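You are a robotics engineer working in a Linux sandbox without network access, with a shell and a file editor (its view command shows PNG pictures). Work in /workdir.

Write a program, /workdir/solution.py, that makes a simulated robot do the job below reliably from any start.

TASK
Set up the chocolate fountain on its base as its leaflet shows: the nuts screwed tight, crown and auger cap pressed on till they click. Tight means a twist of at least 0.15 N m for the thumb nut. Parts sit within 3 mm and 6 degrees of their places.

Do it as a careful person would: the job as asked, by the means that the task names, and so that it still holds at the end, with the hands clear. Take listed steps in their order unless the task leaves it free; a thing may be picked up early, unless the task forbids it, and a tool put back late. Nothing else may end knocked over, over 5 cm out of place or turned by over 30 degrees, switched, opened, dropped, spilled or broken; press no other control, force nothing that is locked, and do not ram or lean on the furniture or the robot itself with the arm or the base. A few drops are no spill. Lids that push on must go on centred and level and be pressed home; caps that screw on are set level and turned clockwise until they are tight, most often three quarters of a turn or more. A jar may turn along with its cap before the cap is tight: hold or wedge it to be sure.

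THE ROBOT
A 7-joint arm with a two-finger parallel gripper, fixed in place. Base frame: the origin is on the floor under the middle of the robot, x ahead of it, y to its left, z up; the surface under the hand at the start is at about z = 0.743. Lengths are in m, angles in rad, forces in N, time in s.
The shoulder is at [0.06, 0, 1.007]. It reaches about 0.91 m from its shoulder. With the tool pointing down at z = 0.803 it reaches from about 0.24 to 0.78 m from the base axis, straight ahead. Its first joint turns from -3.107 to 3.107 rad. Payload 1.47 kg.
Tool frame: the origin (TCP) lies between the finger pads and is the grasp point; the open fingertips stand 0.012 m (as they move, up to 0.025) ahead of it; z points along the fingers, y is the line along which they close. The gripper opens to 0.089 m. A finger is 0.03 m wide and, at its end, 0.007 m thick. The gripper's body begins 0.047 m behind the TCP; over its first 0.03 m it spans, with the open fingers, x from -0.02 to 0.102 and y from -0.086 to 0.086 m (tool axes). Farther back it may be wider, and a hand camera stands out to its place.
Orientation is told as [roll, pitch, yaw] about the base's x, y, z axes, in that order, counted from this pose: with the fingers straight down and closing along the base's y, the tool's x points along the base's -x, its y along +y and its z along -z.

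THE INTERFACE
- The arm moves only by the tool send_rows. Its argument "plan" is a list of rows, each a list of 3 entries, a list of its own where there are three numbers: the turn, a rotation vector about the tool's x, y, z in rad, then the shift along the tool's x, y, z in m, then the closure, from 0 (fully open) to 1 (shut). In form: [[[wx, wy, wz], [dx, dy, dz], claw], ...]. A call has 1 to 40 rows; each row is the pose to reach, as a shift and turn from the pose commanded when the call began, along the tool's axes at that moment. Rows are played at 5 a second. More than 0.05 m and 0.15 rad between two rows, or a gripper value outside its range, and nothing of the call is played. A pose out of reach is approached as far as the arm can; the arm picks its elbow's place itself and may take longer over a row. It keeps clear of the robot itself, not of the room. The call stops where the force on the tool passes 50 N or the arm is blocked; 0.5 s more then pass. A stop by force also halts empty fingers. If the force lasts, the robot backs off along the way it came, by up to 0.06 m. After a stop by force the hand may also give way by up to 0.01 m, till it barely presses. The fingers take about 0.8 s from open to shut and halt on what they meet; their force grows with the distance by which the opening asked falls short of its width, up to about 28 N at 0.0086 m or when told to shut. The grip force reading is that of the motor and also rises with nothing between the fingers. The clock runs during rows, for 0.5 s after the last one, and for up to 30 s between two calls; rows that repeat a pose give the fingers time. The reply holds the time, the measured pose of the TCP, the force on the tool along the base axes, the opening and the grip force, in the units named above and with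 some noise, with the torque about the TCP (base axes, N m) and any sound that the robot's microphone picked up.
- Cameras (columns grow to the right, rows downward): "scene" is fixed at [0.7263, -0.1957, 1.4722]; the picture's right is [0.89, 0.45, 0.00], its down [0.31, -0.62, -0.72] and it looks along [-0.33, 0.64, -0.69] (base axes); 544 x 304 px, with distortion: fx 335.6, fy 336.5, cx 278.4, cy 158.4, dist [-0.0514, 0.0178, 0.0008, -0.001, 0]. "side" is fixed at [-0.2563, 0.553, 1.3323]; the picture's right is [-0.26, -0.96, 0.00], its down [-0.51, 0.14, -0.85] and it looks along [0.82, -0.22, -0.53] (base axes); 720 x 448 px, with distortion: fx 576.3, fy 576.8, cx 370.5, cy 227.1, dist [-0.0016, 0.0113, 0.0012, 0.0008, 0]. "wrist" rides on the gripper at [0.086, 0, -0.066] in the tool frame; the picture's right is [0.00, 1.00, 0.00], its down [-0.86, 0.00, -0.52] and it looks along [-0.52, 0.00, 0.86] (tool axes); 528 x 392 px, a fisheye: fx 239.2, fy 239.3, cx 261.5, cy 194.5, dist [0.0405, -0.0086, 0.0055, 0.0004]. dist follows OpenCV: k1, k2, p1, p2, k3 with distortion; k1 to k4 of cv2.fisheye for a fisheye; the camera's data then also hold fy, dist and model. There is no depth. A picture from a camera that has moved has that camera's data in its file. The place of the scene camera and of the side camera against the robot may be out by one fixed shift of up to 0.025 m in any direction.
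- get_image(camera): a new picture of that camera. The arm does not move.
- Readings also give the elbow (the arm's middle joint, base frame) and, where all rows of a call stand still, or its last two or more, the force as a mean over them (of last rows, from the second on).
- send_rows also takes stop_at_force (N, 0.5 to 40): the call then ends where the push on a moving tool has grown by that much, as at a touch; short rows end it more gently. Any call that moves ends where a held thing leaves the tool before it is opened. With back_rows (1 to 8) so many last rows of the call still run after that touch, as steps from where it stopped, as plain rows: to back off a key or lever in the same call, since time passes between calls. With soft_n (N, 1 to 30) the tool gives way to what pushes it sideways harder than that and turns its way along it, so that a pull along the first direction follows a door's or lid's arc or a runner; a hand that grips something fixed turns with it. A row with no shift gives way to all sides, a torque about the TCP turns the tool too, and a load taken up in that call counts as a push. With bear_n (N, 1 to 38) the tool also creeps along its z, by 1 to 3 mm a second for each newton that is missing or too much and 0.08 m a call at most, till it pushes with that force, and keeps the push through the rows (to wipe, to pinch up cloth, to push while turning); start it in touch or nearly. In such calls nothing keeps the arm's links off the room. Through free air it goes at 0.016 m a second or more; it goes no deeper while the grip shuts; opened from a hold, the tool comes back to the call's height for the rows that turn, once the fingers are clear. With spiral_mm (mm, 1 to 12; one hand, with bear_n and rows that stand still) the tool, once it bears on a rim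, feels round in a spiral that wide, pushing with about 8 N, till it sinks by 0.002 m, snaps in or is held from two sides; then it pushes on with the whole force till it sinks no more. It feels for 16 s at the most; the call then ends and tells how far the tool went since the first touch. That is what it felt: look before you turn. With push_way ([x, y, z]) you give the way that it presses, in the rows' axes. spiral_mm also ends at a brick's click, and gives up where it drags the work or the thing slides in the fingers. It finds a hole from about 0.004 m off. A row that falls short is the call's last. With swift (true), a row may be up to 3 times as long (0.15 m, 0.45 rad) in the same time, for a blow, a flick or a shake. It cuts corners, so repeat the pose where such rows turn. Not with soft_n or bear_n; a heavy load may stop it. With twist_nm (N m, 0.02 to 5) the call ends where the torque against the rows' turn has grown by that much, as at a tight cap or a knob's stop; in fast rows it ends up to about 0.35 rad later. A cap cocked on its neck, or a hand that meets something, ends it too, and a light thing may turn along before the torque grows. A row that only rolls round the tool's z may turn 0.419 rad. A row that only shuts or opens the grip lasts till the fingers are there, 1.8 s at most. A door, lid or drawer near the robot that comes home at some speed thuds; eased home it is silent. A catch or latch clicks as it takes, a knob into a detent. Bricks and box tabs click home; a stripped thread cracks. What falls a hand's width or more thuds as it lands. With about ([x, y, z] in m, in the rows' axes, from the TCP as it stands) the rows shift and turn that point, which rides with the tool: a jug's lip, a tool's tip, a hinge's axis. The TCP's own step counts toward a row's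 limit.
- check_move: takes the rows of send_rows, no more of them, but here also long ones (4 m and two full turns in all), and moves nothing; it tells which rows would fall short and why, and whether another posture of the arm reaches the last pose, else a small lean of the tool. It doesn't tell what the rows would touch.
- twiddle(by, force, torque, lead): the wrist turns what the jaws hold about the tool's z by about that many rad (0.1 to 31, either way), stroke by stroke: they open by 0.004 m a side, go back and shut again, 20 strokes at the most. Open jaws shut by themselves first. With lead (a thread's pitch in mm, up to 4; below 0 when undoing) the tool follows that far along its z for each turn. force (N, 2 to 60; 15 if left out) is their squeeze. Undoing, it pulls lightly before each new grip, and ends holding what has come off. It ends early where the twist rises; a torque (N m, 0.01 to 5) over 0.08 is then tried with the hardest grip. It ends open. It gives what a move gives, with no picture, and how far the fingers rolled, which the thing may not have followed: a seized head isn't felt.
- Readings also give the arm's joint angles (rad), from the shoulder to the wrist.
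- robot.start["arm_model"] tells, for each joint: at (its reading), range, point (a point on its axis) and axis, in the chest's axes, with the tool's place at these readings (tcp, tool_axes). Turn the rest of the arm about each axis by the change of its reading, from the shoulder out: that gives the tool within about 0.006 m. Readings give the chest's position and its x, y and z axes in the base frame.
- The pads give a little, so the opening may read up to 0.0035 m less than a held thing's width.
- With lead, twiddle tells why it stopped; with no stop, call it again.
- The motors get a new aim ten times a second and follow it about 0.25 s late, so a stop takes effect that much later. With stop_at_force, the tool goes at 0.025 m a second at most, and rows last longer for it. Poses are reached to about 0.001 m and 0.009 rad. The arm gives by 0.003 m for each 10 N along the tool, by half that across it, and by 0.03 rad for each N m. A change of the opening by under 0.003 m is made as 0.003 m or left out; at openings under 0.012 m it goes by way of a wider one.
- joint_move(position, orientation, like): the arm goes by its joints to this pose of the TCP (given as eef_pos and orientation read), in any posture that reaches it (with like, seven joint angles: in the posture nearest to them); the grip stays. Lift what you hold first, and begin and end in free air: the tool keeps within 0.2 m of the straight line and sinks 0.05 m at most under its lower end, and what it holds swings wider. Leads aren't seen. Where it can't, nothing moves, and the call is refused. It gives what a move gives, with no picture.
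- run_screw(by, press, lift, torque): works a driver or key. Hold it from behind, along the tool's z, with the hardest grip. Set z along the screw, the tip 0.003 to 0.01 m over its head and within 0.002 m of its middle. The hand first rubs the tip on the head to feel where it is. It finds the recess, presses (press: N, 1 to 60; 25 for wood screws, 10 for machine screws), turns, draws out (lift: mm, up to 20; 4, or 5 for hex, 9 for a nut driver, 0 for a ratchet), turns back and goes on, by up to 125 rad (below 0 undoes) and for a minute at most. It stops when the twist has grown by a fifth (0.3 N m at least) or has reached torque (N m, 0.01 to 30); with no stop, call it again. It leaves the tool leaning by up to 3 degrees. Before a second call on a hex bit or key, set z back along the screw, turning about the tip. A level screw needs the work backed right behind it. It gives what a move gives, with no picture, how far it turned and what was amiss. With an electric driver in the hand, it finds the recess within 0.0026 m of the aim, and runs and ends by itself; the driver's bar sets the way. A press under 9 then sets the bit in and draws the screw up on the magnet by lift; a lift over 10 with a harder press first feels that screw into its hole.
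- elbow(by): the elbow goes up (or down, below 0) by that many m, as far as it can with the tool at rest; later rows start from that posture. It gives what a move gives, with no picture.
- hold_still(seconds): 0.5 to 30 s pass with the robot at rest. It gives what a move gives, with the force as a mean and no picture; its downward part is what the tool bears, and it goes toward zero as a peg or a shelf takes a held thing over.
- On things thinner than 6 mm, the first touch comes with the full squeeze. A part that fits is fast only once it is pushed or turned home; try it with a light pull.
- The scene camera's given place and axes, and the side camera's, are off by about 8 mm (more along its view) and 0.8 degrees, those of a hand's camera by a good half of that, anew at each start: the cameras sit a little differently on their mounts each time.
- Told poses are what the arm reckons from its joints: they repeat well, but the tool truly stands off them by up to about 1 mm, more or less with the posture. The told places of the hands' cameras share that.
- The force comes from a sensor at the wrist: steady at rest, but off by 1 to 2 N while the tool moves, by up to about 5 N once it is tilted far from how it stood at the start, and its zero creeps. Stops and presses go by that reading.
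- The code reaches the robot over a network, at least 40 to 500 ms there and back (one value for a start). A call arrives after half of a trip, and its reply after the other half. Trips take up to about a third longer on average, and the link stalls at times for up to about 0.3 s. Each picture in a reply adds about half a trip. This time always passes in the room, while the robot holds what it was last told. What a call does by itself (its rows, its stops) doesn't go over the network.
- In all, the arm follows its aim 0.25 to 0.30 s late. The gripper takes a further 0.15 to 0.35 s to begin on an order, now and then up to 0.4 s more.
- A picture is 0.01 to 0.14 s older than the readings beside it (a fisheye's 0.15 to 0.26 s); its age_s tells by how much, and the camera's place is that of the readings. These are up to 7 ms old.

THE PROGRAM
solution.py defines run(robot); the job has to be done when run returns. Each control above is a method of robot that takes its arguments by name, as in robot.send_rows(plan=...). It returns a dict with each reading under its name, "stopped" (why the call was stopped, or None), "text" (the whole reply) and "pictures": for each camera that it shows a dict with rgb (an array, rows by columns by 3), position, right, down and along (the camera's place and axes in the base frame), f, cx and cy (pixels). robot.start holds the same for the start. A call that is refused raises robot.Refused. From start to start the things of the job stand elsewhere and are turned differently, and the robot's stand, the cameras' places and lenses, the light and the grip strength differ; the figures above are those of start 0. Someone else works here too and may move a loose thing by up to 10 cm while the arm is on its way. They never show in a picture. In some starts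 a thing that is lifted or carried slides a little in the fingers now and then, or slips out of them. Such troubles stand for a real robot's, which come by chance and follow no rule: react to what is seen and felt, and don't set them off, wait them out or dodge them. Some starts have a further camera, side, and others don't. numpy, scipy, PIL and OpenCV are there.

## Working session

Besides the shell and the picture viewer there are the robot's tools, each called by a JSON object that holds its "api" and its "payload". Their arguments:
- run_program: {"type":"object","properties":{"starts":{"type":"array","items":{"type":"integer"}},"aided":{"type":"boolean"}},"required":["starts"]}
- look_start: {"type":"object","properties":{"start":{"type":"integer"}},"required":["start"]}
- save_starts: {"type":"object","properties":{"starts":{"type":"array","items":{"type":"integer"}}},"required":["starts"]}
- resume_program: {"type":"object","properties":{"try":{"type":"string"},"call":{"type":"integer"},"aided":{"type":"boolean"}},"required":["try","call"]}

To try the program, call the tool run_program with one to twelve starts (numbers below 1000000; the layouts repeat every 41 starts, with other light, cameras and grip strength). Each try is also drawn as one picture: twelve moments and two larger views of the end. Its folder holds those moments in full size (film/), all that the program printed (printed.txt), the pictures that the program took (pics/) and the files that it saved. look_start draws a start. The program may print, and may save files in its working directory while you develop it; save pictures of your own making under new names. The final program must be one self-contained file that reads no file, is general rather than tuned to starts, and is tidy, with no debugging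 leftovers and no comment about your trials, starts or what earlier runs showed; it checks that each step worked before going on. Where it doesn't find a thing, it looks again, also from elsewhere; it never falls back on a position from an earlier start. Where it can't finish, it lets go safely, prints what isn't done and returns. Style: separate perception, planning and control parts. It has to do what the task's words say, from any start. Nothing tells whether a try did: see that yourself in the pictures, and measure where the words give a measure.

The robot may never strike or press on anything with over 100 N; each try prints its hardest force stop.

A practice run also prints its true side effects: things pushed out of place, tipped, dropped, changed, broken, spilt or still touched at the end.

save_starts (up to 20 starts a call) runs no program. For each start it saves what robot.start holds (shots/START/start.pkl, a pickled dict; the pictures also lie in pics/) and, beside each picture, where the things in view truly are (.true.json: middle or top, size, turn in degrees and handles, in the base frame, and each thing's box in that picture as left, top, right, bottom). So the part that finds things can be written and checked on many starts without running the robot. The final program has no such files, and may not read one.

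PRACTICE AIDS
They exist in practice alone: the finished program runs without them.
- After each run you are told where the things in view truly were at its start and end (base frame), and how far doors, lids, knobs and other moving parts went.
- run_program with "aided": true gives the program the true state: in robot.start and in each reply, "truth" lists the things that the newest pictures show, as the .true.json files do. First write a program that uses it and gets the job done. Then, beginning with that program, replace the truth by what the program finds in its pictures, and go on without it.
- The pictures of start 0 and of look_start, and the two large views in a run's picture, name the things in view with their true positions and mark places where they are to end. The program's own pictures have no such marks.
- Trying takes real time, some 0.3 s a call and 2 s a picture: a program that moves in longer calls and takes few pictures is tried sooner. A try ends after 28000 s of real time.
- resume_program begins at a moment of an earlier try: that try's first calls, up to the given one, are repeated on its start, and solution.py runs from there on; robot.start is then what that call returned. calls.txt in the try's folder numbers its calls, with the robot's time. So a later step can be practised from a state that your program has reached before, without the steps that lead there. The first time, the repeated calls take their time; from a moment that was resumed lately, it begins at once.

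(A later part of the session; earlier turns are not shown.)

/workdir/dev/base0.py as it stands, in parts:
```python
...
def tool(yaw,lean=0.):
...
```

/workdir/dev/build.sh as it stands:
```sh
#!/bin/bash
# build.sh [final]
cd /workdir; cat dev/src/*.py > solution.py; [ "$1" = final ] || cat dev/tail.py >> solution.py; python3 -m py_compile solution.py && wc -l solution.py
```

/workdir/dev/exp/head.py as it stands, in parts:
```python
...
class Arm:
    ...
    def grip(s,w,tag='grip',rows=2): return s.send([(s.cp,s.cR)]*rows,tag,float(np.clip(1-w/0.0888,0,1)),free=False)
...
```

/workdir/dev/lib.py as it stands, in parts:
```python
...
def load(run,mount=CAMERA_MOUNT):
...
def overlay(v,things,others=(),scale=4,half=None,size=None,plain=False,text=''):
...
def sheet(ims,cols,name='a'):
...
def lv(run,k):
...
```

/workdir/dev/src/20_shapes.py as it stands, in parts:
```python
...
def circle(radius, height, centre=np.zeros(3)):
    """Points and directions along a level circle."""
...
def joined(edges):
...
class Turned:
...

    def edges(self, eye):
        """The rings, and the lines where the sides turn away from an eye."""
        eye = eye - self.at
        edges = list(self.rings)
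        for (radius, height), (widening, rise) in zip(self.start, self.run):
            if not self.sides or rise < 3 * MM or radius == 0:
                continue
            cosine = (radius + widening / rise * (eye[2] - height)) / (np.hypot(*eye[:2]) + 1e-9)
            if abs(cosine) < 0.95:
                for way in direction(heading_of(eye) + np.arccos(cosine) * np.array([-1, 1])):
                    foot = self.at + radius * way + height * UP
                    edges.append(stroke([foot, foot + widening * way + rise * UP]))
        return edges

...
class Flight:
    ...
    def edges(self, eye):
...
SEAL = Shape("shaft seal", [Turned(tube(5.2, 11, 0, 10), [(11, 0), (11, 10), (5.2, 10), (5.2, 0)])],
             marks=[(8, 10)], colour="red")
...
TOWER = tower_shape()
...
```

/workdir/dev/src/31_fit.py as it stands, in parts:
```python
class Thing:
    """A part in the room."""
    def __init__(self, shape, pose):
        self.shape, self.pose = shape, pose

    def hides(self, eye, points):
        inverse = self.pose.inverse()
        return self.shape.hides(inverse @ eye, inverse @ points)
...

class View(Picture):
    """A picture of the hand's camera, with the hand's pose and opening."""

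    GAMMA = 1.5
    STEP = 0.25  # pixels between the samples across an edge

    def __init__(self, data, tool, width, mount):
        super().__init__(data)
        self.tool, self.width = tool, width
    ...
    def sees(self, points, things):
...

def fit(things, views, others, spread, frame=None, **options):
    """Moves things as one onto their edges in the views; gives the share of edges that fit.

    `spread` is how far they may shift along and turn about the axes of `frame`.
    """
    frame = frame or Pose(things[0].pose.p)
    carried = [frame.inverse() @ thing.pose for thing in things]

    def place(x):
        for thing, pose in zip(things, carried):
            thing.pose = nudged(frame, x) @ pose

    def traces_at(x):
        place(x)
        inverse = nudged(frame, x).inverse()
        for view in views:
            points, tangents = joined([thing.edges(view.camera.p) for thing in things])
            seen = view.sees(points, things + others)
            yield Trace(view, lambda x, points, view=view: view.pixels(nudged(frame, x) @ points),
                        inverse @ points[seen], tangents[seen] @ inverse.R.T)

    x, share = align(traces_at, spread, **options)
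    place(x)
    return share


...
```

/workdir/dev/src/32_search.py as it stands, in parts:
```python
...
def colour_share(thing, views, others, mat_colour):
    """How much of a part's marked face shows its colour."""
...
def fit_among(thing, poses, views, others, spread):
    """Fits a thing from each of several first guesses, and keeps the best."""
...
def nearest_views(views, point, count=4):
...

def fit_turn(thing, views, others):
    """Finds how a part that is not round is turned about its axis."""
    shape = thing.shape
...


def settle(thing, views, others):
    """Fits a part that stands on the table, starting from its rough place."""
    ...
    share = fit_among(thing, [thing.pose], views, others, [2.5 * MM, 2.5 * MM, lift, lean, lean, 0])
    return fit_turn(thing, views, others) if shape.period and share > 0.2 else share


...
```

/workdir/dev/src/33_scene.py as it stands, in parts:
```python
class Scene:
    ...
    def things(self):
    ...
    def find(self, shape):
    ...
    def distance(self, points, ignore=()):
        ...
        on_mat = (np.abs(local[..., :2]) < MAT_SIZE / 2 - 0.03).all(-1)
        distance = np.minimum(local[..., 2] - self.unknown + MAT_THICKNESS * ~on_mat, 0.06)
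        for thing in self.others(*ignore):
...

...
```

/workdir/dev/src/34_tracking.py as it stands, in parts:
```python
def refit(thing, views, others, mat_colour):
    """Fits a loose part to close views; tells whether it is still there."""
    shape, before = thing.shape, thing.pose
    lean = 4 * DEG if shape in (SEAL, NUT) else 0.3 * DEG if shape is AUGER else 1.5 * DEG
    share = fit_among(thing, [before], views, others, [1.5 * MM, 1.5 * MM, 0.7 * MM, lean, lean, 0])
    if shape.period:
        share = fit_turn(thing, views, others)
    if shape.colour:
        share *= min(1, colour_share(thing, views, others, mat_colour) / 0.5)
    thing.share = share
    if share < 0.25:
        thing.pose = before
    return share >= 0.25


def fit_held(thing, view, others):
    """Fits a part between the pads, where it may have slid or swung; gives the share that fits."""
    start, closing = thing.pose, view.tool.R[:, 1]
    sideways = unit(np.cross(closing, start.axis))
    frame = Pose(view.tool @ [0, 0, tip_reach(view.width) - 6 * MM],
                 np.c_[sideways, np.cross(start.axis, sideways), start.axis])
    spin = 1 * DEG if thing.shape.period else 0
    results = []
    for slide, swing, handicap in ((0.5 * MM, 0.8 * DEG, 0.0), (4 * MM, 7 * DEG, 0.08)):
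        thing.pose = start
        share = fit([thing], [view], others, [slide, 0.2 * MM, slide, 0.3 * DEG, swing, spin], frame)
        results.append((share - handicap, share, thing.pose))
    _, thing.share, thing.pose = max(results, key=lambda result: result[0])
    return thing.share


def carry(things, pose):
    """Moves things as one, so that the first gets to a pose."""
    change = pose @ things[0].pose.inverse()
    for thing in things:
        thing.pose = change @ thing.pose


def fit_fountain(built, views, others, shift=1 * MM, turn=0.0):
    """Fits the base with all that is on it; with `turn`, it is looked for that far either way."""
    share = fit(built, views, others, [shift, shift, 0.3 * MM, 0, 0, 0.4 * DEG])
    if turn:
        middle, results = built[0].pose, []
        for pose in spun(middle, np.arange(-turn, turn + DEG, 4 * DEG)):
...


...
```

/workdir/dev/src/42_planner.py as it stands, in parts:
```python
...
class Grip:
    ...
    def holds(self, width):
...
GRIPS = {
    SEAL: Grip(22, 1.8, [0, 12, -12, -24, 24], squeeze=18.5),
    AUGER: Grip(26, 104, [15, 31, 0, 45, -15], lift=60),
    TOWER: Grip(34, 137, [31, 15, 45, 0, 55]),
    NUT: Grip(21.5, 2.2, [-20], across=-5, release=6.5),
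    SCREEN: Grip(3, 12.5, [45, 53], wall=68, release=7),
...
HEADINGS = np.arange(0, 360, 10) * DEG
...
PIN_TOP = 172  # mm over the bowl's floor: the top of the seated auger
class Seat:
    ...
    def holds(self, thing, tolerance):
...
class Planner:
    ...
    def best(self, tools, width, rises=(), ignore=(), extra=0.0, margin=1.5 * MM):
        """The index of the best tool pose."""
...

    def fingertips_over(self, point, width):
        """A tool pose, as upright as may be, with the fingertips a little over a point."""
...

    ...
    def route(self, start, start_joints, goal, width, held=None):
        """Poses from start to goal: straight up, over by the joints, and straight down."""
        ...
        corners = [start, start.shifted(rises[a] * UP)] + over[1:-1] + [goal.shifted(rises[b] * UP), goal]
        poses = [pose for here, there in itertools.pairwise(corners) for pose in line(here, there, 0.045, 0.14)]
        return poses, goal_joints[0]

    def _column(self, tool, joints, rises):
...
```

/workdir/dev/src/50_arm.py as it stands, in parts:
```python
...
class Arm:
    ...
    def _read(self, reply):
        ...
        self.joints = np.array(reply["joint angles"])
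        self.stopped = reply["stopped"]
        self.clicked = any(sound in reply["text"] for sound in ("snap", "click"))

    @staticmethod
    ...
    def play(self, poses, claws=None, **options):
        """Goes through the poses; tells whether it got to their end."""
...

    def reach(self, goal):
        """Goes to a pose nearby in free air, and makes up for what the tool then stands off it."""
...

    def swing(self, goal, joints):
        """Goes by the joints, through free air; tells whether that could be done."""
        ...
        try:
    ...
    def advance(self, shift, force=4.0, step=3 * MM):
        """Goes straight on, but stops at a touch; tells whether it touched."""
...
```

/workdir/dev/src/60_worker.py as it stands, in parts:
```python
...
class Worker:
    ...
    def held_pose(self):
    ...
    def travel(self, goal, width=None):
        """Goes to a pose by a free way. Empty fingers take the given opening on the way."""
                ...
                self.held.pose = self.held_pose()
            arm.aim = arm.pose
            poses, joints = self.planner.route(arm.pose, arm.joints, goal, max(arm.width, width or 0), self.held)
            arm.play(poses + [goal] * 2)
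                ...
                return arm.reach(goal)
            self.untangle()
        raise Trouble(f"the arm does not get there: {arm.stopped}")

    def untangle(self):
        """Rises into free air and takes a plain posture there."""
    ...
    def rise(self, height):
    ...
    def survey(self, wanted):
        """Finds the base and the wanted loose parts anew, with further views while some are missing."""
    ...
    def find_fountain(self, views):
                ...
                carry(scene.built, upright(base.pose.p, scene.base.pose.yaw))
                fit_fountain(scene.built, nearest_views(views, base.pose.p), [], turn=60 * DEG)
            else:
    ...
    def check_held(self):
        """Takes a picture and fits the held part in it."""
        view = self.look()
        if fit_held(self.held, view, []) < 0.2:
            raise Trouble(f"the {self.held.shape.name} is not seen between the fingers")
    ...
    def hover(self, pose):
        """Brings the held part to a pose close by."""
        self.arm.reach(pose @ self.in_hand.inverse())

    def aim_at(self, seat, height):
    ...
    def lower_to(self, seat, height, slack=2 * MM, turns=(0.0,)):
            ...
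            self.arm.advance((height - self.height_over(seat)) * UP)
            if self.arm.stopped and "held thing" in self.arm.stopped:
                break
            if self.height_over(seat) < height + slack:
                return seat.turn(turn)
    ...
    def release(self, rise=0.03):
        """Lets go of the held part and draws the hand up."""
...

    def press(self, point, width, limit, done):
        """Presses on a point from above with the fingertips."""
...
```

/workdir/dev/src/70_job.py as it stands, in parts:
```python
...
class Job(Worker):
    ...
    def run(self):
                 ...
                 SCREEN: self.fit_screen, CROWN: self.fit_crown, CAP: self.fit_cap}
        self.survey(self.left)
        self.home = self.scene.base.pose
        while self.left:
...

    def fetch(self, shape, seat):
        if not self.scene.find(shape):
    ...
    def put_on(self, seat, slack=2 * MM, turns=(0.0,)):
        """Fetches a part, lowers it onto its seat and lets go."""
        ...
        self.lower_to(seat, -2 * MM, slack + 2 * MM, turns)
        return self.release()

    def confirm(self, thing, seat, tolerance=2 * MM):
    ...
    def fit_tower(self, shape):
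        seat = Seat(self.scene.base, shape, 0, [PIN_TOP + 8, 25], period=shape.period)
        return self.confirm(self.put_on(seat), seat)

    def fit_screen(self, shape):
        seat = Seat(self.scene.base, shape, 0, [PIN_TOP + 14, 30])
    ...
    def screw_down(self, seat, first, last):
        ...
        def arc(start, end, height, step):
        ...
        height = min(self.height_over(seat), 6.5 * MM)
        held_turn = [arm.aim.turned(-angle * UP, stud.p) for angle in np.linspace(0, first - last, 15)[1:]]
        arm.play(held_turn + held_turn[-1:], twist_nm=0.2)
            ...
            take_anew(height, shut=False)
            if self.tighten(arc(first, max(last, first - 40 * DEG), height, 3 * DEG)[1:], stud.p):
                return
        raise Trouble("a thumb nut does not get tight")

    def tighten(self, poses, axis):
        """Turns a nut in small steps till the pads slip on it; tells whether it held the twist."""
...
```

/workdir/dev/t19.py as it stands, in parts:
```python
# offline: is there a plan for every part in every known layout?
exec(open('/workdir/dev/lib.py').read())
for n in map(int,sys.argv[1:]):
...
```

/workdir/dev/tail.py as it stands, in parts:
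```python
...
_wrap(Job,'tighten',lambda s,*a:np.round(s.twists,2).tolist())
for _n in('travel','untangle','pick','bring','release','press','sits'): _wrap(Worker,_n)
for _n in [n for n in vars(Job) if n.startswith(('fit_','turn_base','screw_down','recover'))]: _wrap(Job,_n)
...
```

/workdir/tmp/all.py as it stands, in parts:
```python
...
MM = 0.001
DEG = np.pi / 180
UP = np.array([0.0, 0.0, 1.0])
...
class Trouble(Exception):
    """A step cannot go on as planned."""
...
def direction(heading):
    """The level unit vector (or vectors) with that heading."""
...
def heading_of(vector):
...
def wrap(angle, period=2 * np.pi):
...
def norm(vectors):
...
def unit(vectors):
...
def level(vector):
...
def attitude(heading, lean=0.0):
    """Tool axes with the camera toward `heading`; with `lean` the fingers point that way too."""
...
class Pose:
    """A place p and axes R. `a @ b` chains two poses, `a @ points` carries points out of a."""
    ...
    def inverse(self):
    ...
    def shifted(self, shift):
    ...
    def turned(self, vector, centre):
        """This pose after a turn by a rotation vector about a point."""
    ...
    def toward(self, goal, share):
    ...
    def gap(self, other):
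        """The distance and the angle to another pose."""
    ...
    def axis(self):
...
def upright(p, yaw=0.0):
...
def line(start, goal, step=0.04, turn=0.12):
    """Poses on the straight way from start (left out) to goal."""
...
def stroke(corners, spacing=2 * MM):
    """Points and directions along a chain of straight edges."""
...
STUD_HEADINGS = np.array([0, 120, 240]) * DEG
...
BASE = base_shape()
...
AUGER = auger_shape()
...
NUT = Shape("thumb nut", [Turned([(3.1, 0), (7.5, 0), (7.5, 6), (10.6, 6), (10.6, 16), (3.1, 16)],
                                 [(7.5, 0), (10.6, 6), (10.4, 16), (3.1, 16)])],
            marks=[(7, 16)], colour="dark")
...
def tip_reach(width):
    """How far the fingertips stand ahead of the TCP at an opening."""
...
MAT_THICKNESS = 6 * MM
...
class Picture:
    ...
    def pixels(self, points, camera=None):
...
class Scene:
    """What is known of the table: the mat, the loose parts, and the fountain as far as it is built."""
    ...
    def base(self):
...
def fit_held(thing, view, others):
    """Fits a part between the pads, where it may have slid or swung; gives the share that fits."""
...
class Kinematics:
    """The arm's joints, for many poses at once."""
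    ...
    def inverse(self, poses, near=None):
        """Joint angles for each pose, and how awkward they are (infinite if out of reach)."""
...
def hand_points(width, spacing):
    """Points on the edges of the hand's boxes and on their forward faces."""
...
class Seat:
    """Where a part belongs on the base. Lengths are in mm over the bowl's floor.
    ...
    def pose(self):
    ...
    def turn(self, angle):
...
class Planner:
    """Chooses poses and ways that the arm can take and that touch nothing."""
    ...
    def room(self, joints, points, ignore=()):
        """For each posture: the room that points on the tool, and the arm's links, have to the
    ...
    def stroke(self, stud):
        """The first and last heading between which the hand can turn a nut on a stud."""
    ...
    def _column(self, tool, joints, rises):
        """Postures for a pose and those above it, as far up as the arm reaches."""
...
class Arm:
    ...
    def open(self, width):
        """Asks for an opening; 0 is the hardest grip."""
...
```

View /workdir/tmp/a.png

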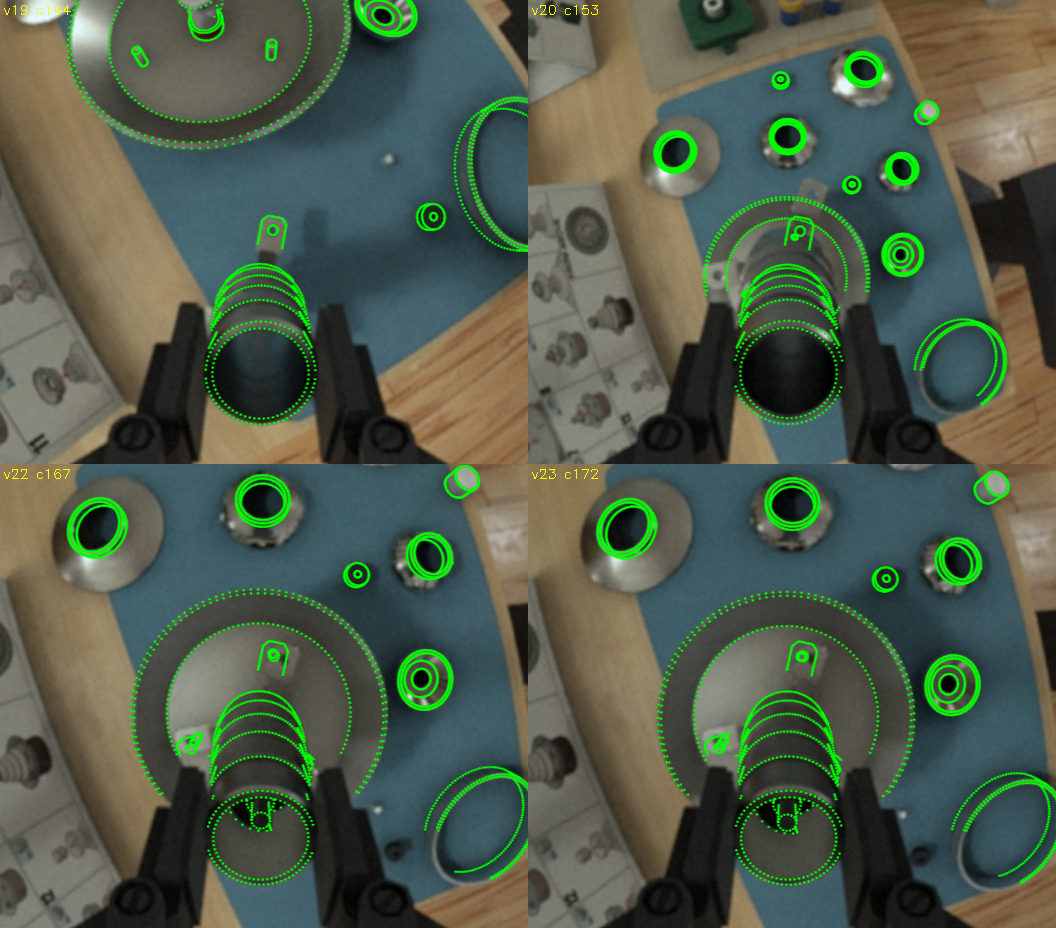

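```bash
cd /workdir; cat >> dev/lib.py <<'EOF'
def planner_of(v,n):
    s=pickle.load(open(f'/workdir/shots/{n%41}/start.pkl','rb')); K=Kinematics(s); sc=Scene(v.mat); sc.unknown=0; sc.built=v.built; sc.loose=v.loose; sc.mat_colour=v.d['mat_colour']; return K,sc,Planner(K,sc)
EOF
python3 - <<'EOF'
exec(open('/workdir/dev/lib.py').read())
v=lv('023_start11',25); K,sc,P=planner_of(v,11); ih=v.tool.inverse()@v.held.pose
stud=max(STUD_HEADINGS,key=lambda a:np.subtract(*P.stroke(Seat(sc.base,NUT,4,[23],a).pose))); seat=Seat(sc.base,NUT,4,[23],stud); first,last=P.stroke(seat.pose); print(first/DEG,last/DEG)
seat.turn(first - heading_of(ih.inverse().R[:, 1]) - np.pi / 2); goal=seat.pose.shifted(seat.heights[0]*UP)@ih.inverse()
print(wrap(heading_of(goal.R[:,1])+np.pi/2-heading_of(seat.pose.p-sc.base.pose.p))/DEG, attitude(0.3)[:,1], heading_of(attitude(0.3)[:,1]))
q=K.inverse([goal]); print(q); rises=[0, 0.02, 0.05, 0.09, 0.14, 0.19, 0.24, 0.30, 0.36]
col=np.array(P._column(goal,q[0],rises)); print(col); print(np.array(P.room(col,hand_points(.022,.014)))*1e3)
q=K.inverse([v.tool]);col=np.array(P._column(v.tool,q[0],rises)); print(col); print(np.array(P.room(col,hand_points(.022,.014)))*1e3)
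EOF
grep -h "stopped in" runs/023_start7/calls.txt | head -2 | cut -c1-400; head -c 600 runs/023_start7/calls.txt
```

```text
40.0 -52.0
40.00000000000003 [ 0.3  -0.96  0.  ] -1.2707963267948967
(array([[ 0.53,  0.47,  0.  ,  1.82, -0.07,  0.51, -2.99]]), array([1.35]))
[[ 0.53  0.47  0.    1.82 -0.07  0.51 -2.99]]
[[ 5.]
 [35.]]
[[ 0.03  0.36  0.    2.11  0.45  0.5   1.92]
 [ 0.03  0.32  0.    2.11  0.42  0.55  1.95]
 [ 0.02  0.26  0.    2.09  0.38  0.62  2.  ]
 [ 0.01  0.19  0.    2.06  0.34  0.72  2.04]
 [ 0.    0.13  0.    1.99  0.3   0.84  2.09]
 [-0.    0.08  0.    1.9   0.27  0.97  2.13]
 [-0.01  0.06  0.    1.78  0.25  1.11  2.17]
 [-0.02  0.07  0.    1.61  0.23  1.28  2.21]
 [-0.02  0.12  0.    1.38  0.23  1.46  2.24]]
[[44.2 60.  60.  60.  60.  60.  60.  60.  60. ]
 [35.  35.  35.  35.  35.  35.  35.  35.  35. ]]
1 5.5 s send_rows
2 6.8 s send_rows
3 8.0 s send_rows
4 9.5 s send_rows
5 10.6 s hold_still
6 10.7 s get_image
7 13.4 s send_rows
8 14.7 s send_rows
9 15.9 s send_rows
10 17.2 s send_rows
11 18.4 s hold_still
12 18.5 s get_image
13 21.9 s send_rows
14 23.2 s send_rows
15 24.4 s send_rows
16 25.7 s send_rows
17 26.8 s hold_still
18 27.0 s get_image
19 30.2 s send_rows
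20 31.5 s send_rows
21 32.8 s send_rows
22 34.0 s send_rows
23 35.3 s hold_still
24 35.4 s get_image
25 38.1 s send_rows
26 39.3 s send_rows
27 40.4 s hold_still
28 40.6 s get_image
29 43.2 s send_rows
30 44.4 s hold_still
31 44.5
```

```bash
cd /workdir; python3 - <<'EOF'
p='/workdir/dev/src/20_shapes.py'; s=open(p).read()
s=s.replace('''    def edges(self, eye):
        return joined(self.lines + [edge for body in self.bodies for edge in body.edges(eye)])
''','''    def edges(self, eye, telling=False):
        """The edges as seen from an eye; with `telling`, only those that show how it is turned."""
        bodies = [body for body in self.bodies if not telling or body.at.any() or isinstance(body, Flight)]
        return joined(self.lines + [edge for body in bodies for edge in body.edges(eye)])
''')
open(p,'w').write(s)
p='/workdir/dev/src/31_fit.py'; s=open(p).read()
s=s.replace('''    def edges(self, eye):
        points, tangents = self.shape.edges(self.pose.inverse() @ eye)''','''    def edges(self, eye, telling=False):
        points, tangents = self.shape.edges(self.pose.inverse() @ eye, telling)''')
s=s.replace("def fit(things, views, others, spread, frame=None, **options):","def fit(things, views, others, spread, frame=None, telling=False, **options):")
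s=s.replace("joined([thing.edges(view.camera.p) for thing in things])","joined([thing.edges(view.camera.p, telling) for thing in things])")
open(p,'w').write(s)
EOF
cat > dev/t21.py <<'EOF'
exec(open('/workdir/dev/lib.py').read())
ims=[]
for run,ks in (('023_start7',range(19,24)),('023_start11',range(18,22))):
  for k in ks:
    v=lv(run,k); t=v.held
    if t is None or t.shape is not TOWER: continue
    fit_held(t,v,[]); p=t.pose; tr=[x for x in v.truth if 'tower' in x['name']][0]; out=[]
    for y in range(-12,13,2):
        t.pose=p@upright([0,0,0],y*DEG); out.append(fit([t],[v],[],[.3*MM,.3*MM,0,0,0,1*DEG],t.pose,telling=True,rounds=1,tries=100))
    print(k,'true %.0f'%(wrap((tr['yaw']+90)*DEG-p.yaw,120*DEG)/DEG),np.array(out))
    t.pose=p@upright([0,0,0],wrap((tr['yaw']+90)*DEG-p.yaw,120*DEG))
    if k in(19,21,22):
      for h in STUD_HEADINGS:
        c=t.pose@(0.045*direction(h))
        if v.sees(c[None]+.005*UP,[t])[0]:
            th=Thing(SEAL,Pose(c)); a=overlay(v,[th],half=22,size=220,plain=True,text=str(k)); b=a.copy()
            P=t.edges(v.camera.p,True)[0]; uv=v.pixels(th.edges(v.camera.p)[0]); c0=(uv.min(0)+uv.max(0))/2-22
            for u in v.pixels(P): cv2.circle(b,tuple(int(x) for x in (u-c0)*5*16),13,(0,255,0),-1,cv2.LINE_AA,4)
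            ims+=[a,b]
sheet(ims[:18],6)
EOF
python3 dev/t21.py
```

```text
19 true 0 [0.12 0.04 0.16 0.2  0.47 0.54 0.61 0.58 0.47 0.18 0.15 0.01 0.11]
20 true -8 [0.46 0.51 0.54 0.5  0.43 0.14 0.13 0.05 0.1  0.14 0.09 0.08 0.09]
21 true -8 [0.4  0.48 0.52 0.52 0.42 0.16 0.12 0.07 0.07 0.09 0.07 0.05 0.06]
22 true -7 [0.42 0.55 0.62 0.63 0.55 0.18 0.18 0.15 0.07 0.15 0.12 0.05 0.1 ]
23 true -7 [0.42 0.55 0.65 0.65 0.57 0.18 0.19 0.16 0.08 0.14 0.11 0.05 0.08]
19 true 0 [0.09 0.09 0.1  0.1  0.45 0.54 0.55 0.52 0.45 0.13 0.13 0.04 0.06]
20 true -0 [0.05 0.06 0.06 0.08 0.4  0.46 0.5  0.48 0.42 0.14 0.09 0.05 0.06]
21 true 0 [0.06 0.13 0.18 0.17 0.54 0.64 0.66 0.64 0.53 0.22 0.22 0.08 0.1 ]
```

View /workdir/tmp/a.png

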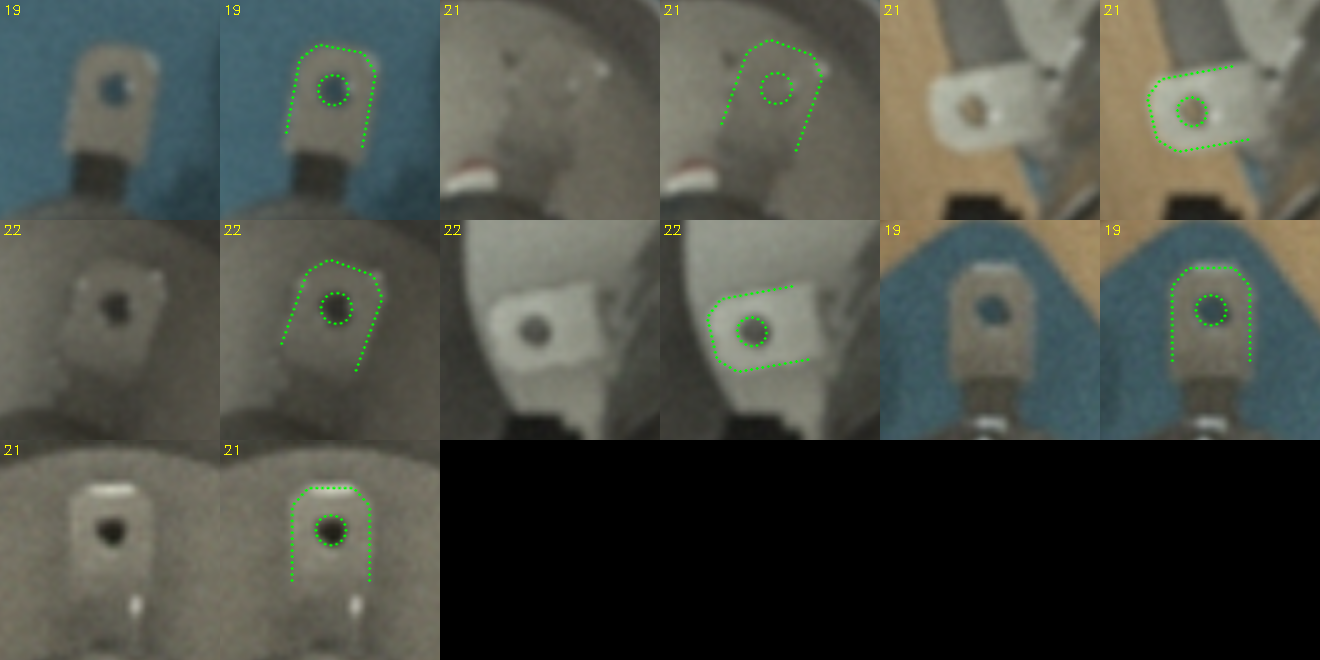

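```bash
cd /workdir; python3 - <<'EOF'
def sub(p,a,b):
    p='/workdir/dev/src/'+p; s=open(p).read(); assert a in s,(p,a); open(p,'w').write(s.replace(a,b))
def between(p,a,b,new):
    p='/workdir/dev/src/'+p; s=open(p).read(); i=s.index(a); j=s.index(b,i); open(p,'w').write(s[:i]+new+s[j:])
between('32_search.py','def fit_turn(','def settle(','''def fit_turn(things, views, others, reach=np.pi, handicap=0.0):
    """Finds how parts that are not round are turned about the first one's axis.

    They are looked for within `reach` either way. Any turn away has to beat the handicap.
    """
    start, shape = things[0].pose, things[0].shape
    step = 18 * DEG if shape is AUGER else 5 * DEG
    count = round(min(reach, shape.period / 2) / step)
    results = []
    for k in range(-count, count + 1):
        carry(things, start @ upright([0, 0, 0], k * step))
        share = fit(things, views, others, [0.3 * MM, 0.3 * MM, 0, 0, 0, step / 3], things[0].pose,
                    telling=True, rounds=1, tries=100)
        results.append((share - handicap * bool(k), things[0].pose))
    carry(things, max(results, key=lambda result: result[0])[1])


''')
sub('32_search.py','''    return fit_turn(thing, views, others) if shape.period and share > 0.2 else share
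''','''    if shape.period and share > 0.2:
        fit_turn([thing], views, others)
        share = fit_among(thing, [thing.pose], views, others, [1 * MM, 1 * MM, lift, lean, lean, 2 * MM / shape.radius])
    return share
''')
sub('31_fit.py','class View(Picture):','''def carry(things, pose):
    """Moves things as one, so that the first gets to a pose."""
    change = pose @ things[0].pose.inverse()
    for thing in things:
        thing.pose = change @ thing.pose


class View(Picture):''')
sub('31_fit.py','''        self.shape, self.pose = shape, pose

''','''        self.shape, self.pose = shape, pose
        self.share = 0.0  # how much of its outline was found when it was last looked for

''')
sub('31_fit.py','''        for view in views:
            points, tangents = joined([thing.edges(view.camera.p, telling) for thing in things])
''','''        for view in views:
            points, tangents = joined([thing.edges(view.camera.p, telling) for thing in things
                                       if thing.shape.period or not telling])
''')
open('/workdir/dev/src/34_tracking.py','w').write('''def refit(thing, views, others, mat_colour):
    """Fits a loose part to close views; tells whether the last of them still shows it there."""
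    shape, before = thing.shape, thing.pose
    lean = 4 * DEG if shape in (SEAL, NUT) else 0.3 * DEG if shape is AUGER else 1.5 * DEG
    spread = [1.5 * MM, 1.5 * MM, 0.7 * MM, lean, lean, 0]
    fit_among(thing, [before], views, others, spread)
    if shape.period:
        fit_turn([thing], views, others, handicap=0.02)
        fit_among(thing, [thing.pose], views, others, spread[:5] + [1 * MM / shape.radius])
    share = fit([Thing(shape, thing.pose)], views[-1:], others, [0.3 * MM] * 3 + [0] * 3, rounds=1, tries=30)
    if shape.colour:
        share *= min(1, colour_share(thing, views[-1:], others, mat_colour) / 0.5)
    there = share >= max(0.22, 0.5 * thing.share)
    thing.pose, thing.share = (thing.pose, share) if there else (before, 0.0)
    return there


def fit_held(thing, view):
    """Fits a part between the pads, where it may have slid, swung or spun; gives the share that fits."""
    closing = view.tool.R[:, 1]

    def fit_from(pose, slide, swing, spin=0.0):
        thing.pose = pose
        sideways = unit(np.cross(closing, pose.axis))
        frame = Pose(view.tool @ [0, 0, tip_reach(view.width) - 6 * MM],
                     np.c_[sideways, np.cross(pose.axis, sideways), pose.axis])
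        return fit([thing], [view], [], [slide, 0.2 * MM, slide, 0.3 * DEG, swing, spin], frame), thing.pose

    start = thing.pose
    kept, slid = fit_from(start, 0.5 * MM, 0.8 * DEG), fit_from(start, 4 * MM, 7 * DEG)
    thing.share, thing.pose = slid if slid[0] > kept[0] + 0.06 else kept
    if thing.shape.period:
        fit_turn([thing], [view], [], 40 * DEG, handicap=0.05)
        thing.share = fit_from(thing.pose, 0.5 * MM, 0.5 * DEG, 1 * DEG)[0]
    return thing.share


def fit_fountain(built, views, others, shift=1 * MM, turn=0.0):
    """Fits the base with all that is on it; with `turn`, it is looked for that far either way."""
    if turn:
        fit(built[:1], views, others + built[1:], [shift, shift, 0.3 * MM, 0, 0, 0])
        built[0].pose, found = upright(built[0].pose.p, built[0].pose.yaw), built[0].pose
        fit_turn(built, views, others, turn)
    return fit(built, views, others, [1 * MM, 1 * MM, 0.3 * MM, 0, 0, 0.4 * DEG])


def fit_seated(thing, seat, views, others, height):
    """Fits a part that was put on its seat, where it may have stayed up to `height` too high."""
    guesses = [seat.shifted(rise * UP) for rise in np.arange(0, height + MM, 3 * MM)]
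    lean = min(6 * DEG, 1.5 * MM / thing.shape.radius, 3 * MM / thing.shape.top)
    thing.share = fit_among(thing, guesses, views, others, [0.5 * MM, 0.5 * MM, 1.2 * MM, lean, lean, 0])
    return thing.share


''')
between('34_tracking.py','    if turn:\n','    return fit(built, views, others, [1','''    if shift > 1 * MM:
        base = Thing(BASE, built[0].pose)
        fit([base], views, others + built[1:], [shift, shift, 0.3 * MM, 0, 0, 0])
        carry(built, base.pose)
    if turn:
        fit_turn(built, views, others, turn)
''')
sub('33_scene.py',"local[..., 2] - self.unknown + MAT_THICKNESS * ~on_mat","local[..., 2] - self.unknown + np.where(on_mat, 3 * MM, MAT_THICKNESS + 3 * MM)")
between('50_arm.py','    def reach(','    def swing(','''    def reach(self, goal, poses=None):
        """Goes to a pose in free air, and makes up for what the tool then stands off it.

        The joints move in tiny steps, so a small miss is mostly chance and is only partly believed.
        """
        for _ in range(4):
            if not self.play((poses or line(self.aim, goal, 0.02, 0.08)) + [goal] * 2):
                return False
            distance, angle = self.pose.gap(goal)
            close = distance < 1 * MM and angle < 0.45 * DEG
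            self.aim, poses = self.aim.toward(self.pose, 0.25 if close else 0.6 if distance < 2 * MM else 1), None
            if close or distance > 0.012:
                break
        return distance < 3 * MM

''')
between('60_worker.py','            arm.aim = arm.pose\n','            self.untangle()','''            poses = self.planner.route(arm.aim, arm.joints, goal, max(arm.width, width or 0), self.held)
            if arm.reach(goal, poses):
                return
            self.check_load()
''')
sub('60_worker.py','    def untangle(self):','''    def check_load(self):
        if self.held and (self.arm.dropped or not GRIPS[self.held.shape].holds(self.arm.width)):
            raise Trouble(f"the {self.held.shape.name} left the fingers")

    def untangle(self):''')
sub('50_arm.py','''        self.stopped = reply["stopped"]
''','''        self.stopped = reply["stopped"]
        self.dropped = "held thing" in (self.stopped or "")
''')
sub('60_worker.py','''        self.arm.reach(pose @ self.in_hand.inverse())
''','''        if not self.arm.reach(pose @ self.in_hand.inverse()):
            raise Trouble(f"the {self.held.shape.name} cannot be held over its place")
''')
sub('60_worker.py','''            if self.arm.stopped and "held thing" in self.arm.stopped:
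                break
''','''            self.check_load()
''')
sub('60_worker.py',"fit_held(self.held, view, [])","fit_held(self.held, view)")
sub('60_worker.py',"fit_fountain(scene.built, nearest_views(views, base.pose.p), [], turn=60 * DEG)","fit_fountain(scene.built, nearest_views(views, base.pose.p), [], turn=np.pi)")
sub('42_planner.py','''        poses = [pose for here, there in itertools.pairwise(corners) for pose in line(here, there, 0.045, 0.14)]
        return poses, goal_joints[0]
''','''        return [pose for here, there in itertools.pairwise(corners) for pose in line(here, there, 0.045, 0.14)]
''')
sub('60_worker.py','''    def press(self, point''','''    def put_down(self):
        """Stands the held part on a free spot of the mat."""
        thing = self.held
        if norm(level(self.held_pose().p - self.scene.base.pose.p)) < 0.02:
            self.rise(self.scene.base.pose.p[2] + (PIN_TOP + 8) * MM - self.held_pose().p[2])
        tool = self.planner.parking(thing, self.in_hand)
        self.travel(tool.shifted(0.02 * UP))
        self.arm.advance(-0.024 * UP, step=2 * MM)
        self.release(GRIPS[thing.shape].lift)

    def press(self, point''')
sub('42_planner.py','''    def fingertips_over(''','''    def parking(self, thing, in_hand):
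        """A tool pose that stands the held part on a roomy spot of the mat."""
        x, y = np.meshgrid(np.arange(-0.24, 0.25, 0.015), np.arange(-0.14, 0.15, 0.015))
        spots = self.scene.mat @ np.c_[x.ravel(), y.ravel(), 0 * x.ravel()]
        room = np.min([norm(level(spots - other.pose.p)) - other.shape.radius for other in self.scene.things], 0)
        room = np.minimum(room - thing.shape.radius, 0.04) - 0.01 * np.abs(norm(level(spots - self.kinematics.shoulder)) - 0.5)
        order = [k for k in np.argsort(-room)[:12] if room[k] > 0]
        if not order:
            raise Trouble(f"there is no room for the {thing.shape.name}")
        tools = [upright(spots[k], heading) @ in_hand.inverse() for k in order for heading in HEADINGS[::3]]
        extra = np.repeat(-100 * room[order], len(HEADINGS[::3]))
        return tools[self.best(tools, GRIPS[thing.shape].release, [0.04], extra=extra)]

    def fingertips_over(''')
between('70_job.py','        self.survey(self.left)\n','    def fetch(','''        setbacks = 0
        while self.left:
            shape = self.left[0]
            try:
                if not self.scene.find(shape):
                    self.survey(self.left)
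                    self.home = self.home or self.scene.base.pose
                thing = steps.get(shape, self.fit_tier)(shape)
            except Trouble as trouble:
                setbacks += 1
                if setbacks > 4:
                    raise
                print(f"Once more: {trouble}.")
                self.recover()
                continue
            self.scene.loose.remove(thing)
            self.scene.built.append(thing)
            self.left.pop(0)
            setbacks = 0
        self.rise(0.08)

    def recover(self):
        if self.held:
            try:
                self.check_load()
                self.check_held()
                self.put_down()
            except Trouble:
                self.held = None
        self.arm.open(self.arm.width + 0.012)
        self.rise(0.06)
        self.scene.loose = []

''')
sub('70_job.py',"seat.turn(first - heading_of(","seat.turn((first + last) / 2 - heading_of(")
sub('70_job.py',"np.linspace(0, first - last, 15)[1:]","np.linspace(0, (first - last) / 2, 9)[1:]")
sub('70_job.py',"return self.confirm(self.put_on(seat), seat)\n\n    def fit_screen","return self.confirm(self.put_on(seat, turns=DEG * np.array([0, 2, -2])), seat)\n\n    def fit_screen")
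sub('70_job.py','''            if self.tighten(arc(first, max(last, first - 40 * DEG), height, 3 * DEG)[1:], stud.p):
                return
''','''            end = max(last, min(first - 36 * DEG, (first + last) / 2))
            if self.tighten(arc(first, max(last, first - 36 * DEG), height, 3 * DEG)[1:], stud.p):
                arm.open(grip.release)
                arm.play(arc(max(last, first - 36 * DEG), (first + last) / 2, height + 1 * MM, 7 * DEG))
                return
''')
sub('70_job.py',"            end = max(last, min(first - 36 * DEG, (first + last) / 2))\n","")
sub('70_job.py',"""        self.release()
        self.confirm(nut, seat)""","""        self.release(0.025)
        self.confirm(nut, seat)""")
EOF
sed -i "s/^for _n in('travel','untangle',/for _n in('put_down','travel','untangle',/" dev/tail.py; dev/build.sh
```

```text
1993 solution.py
```

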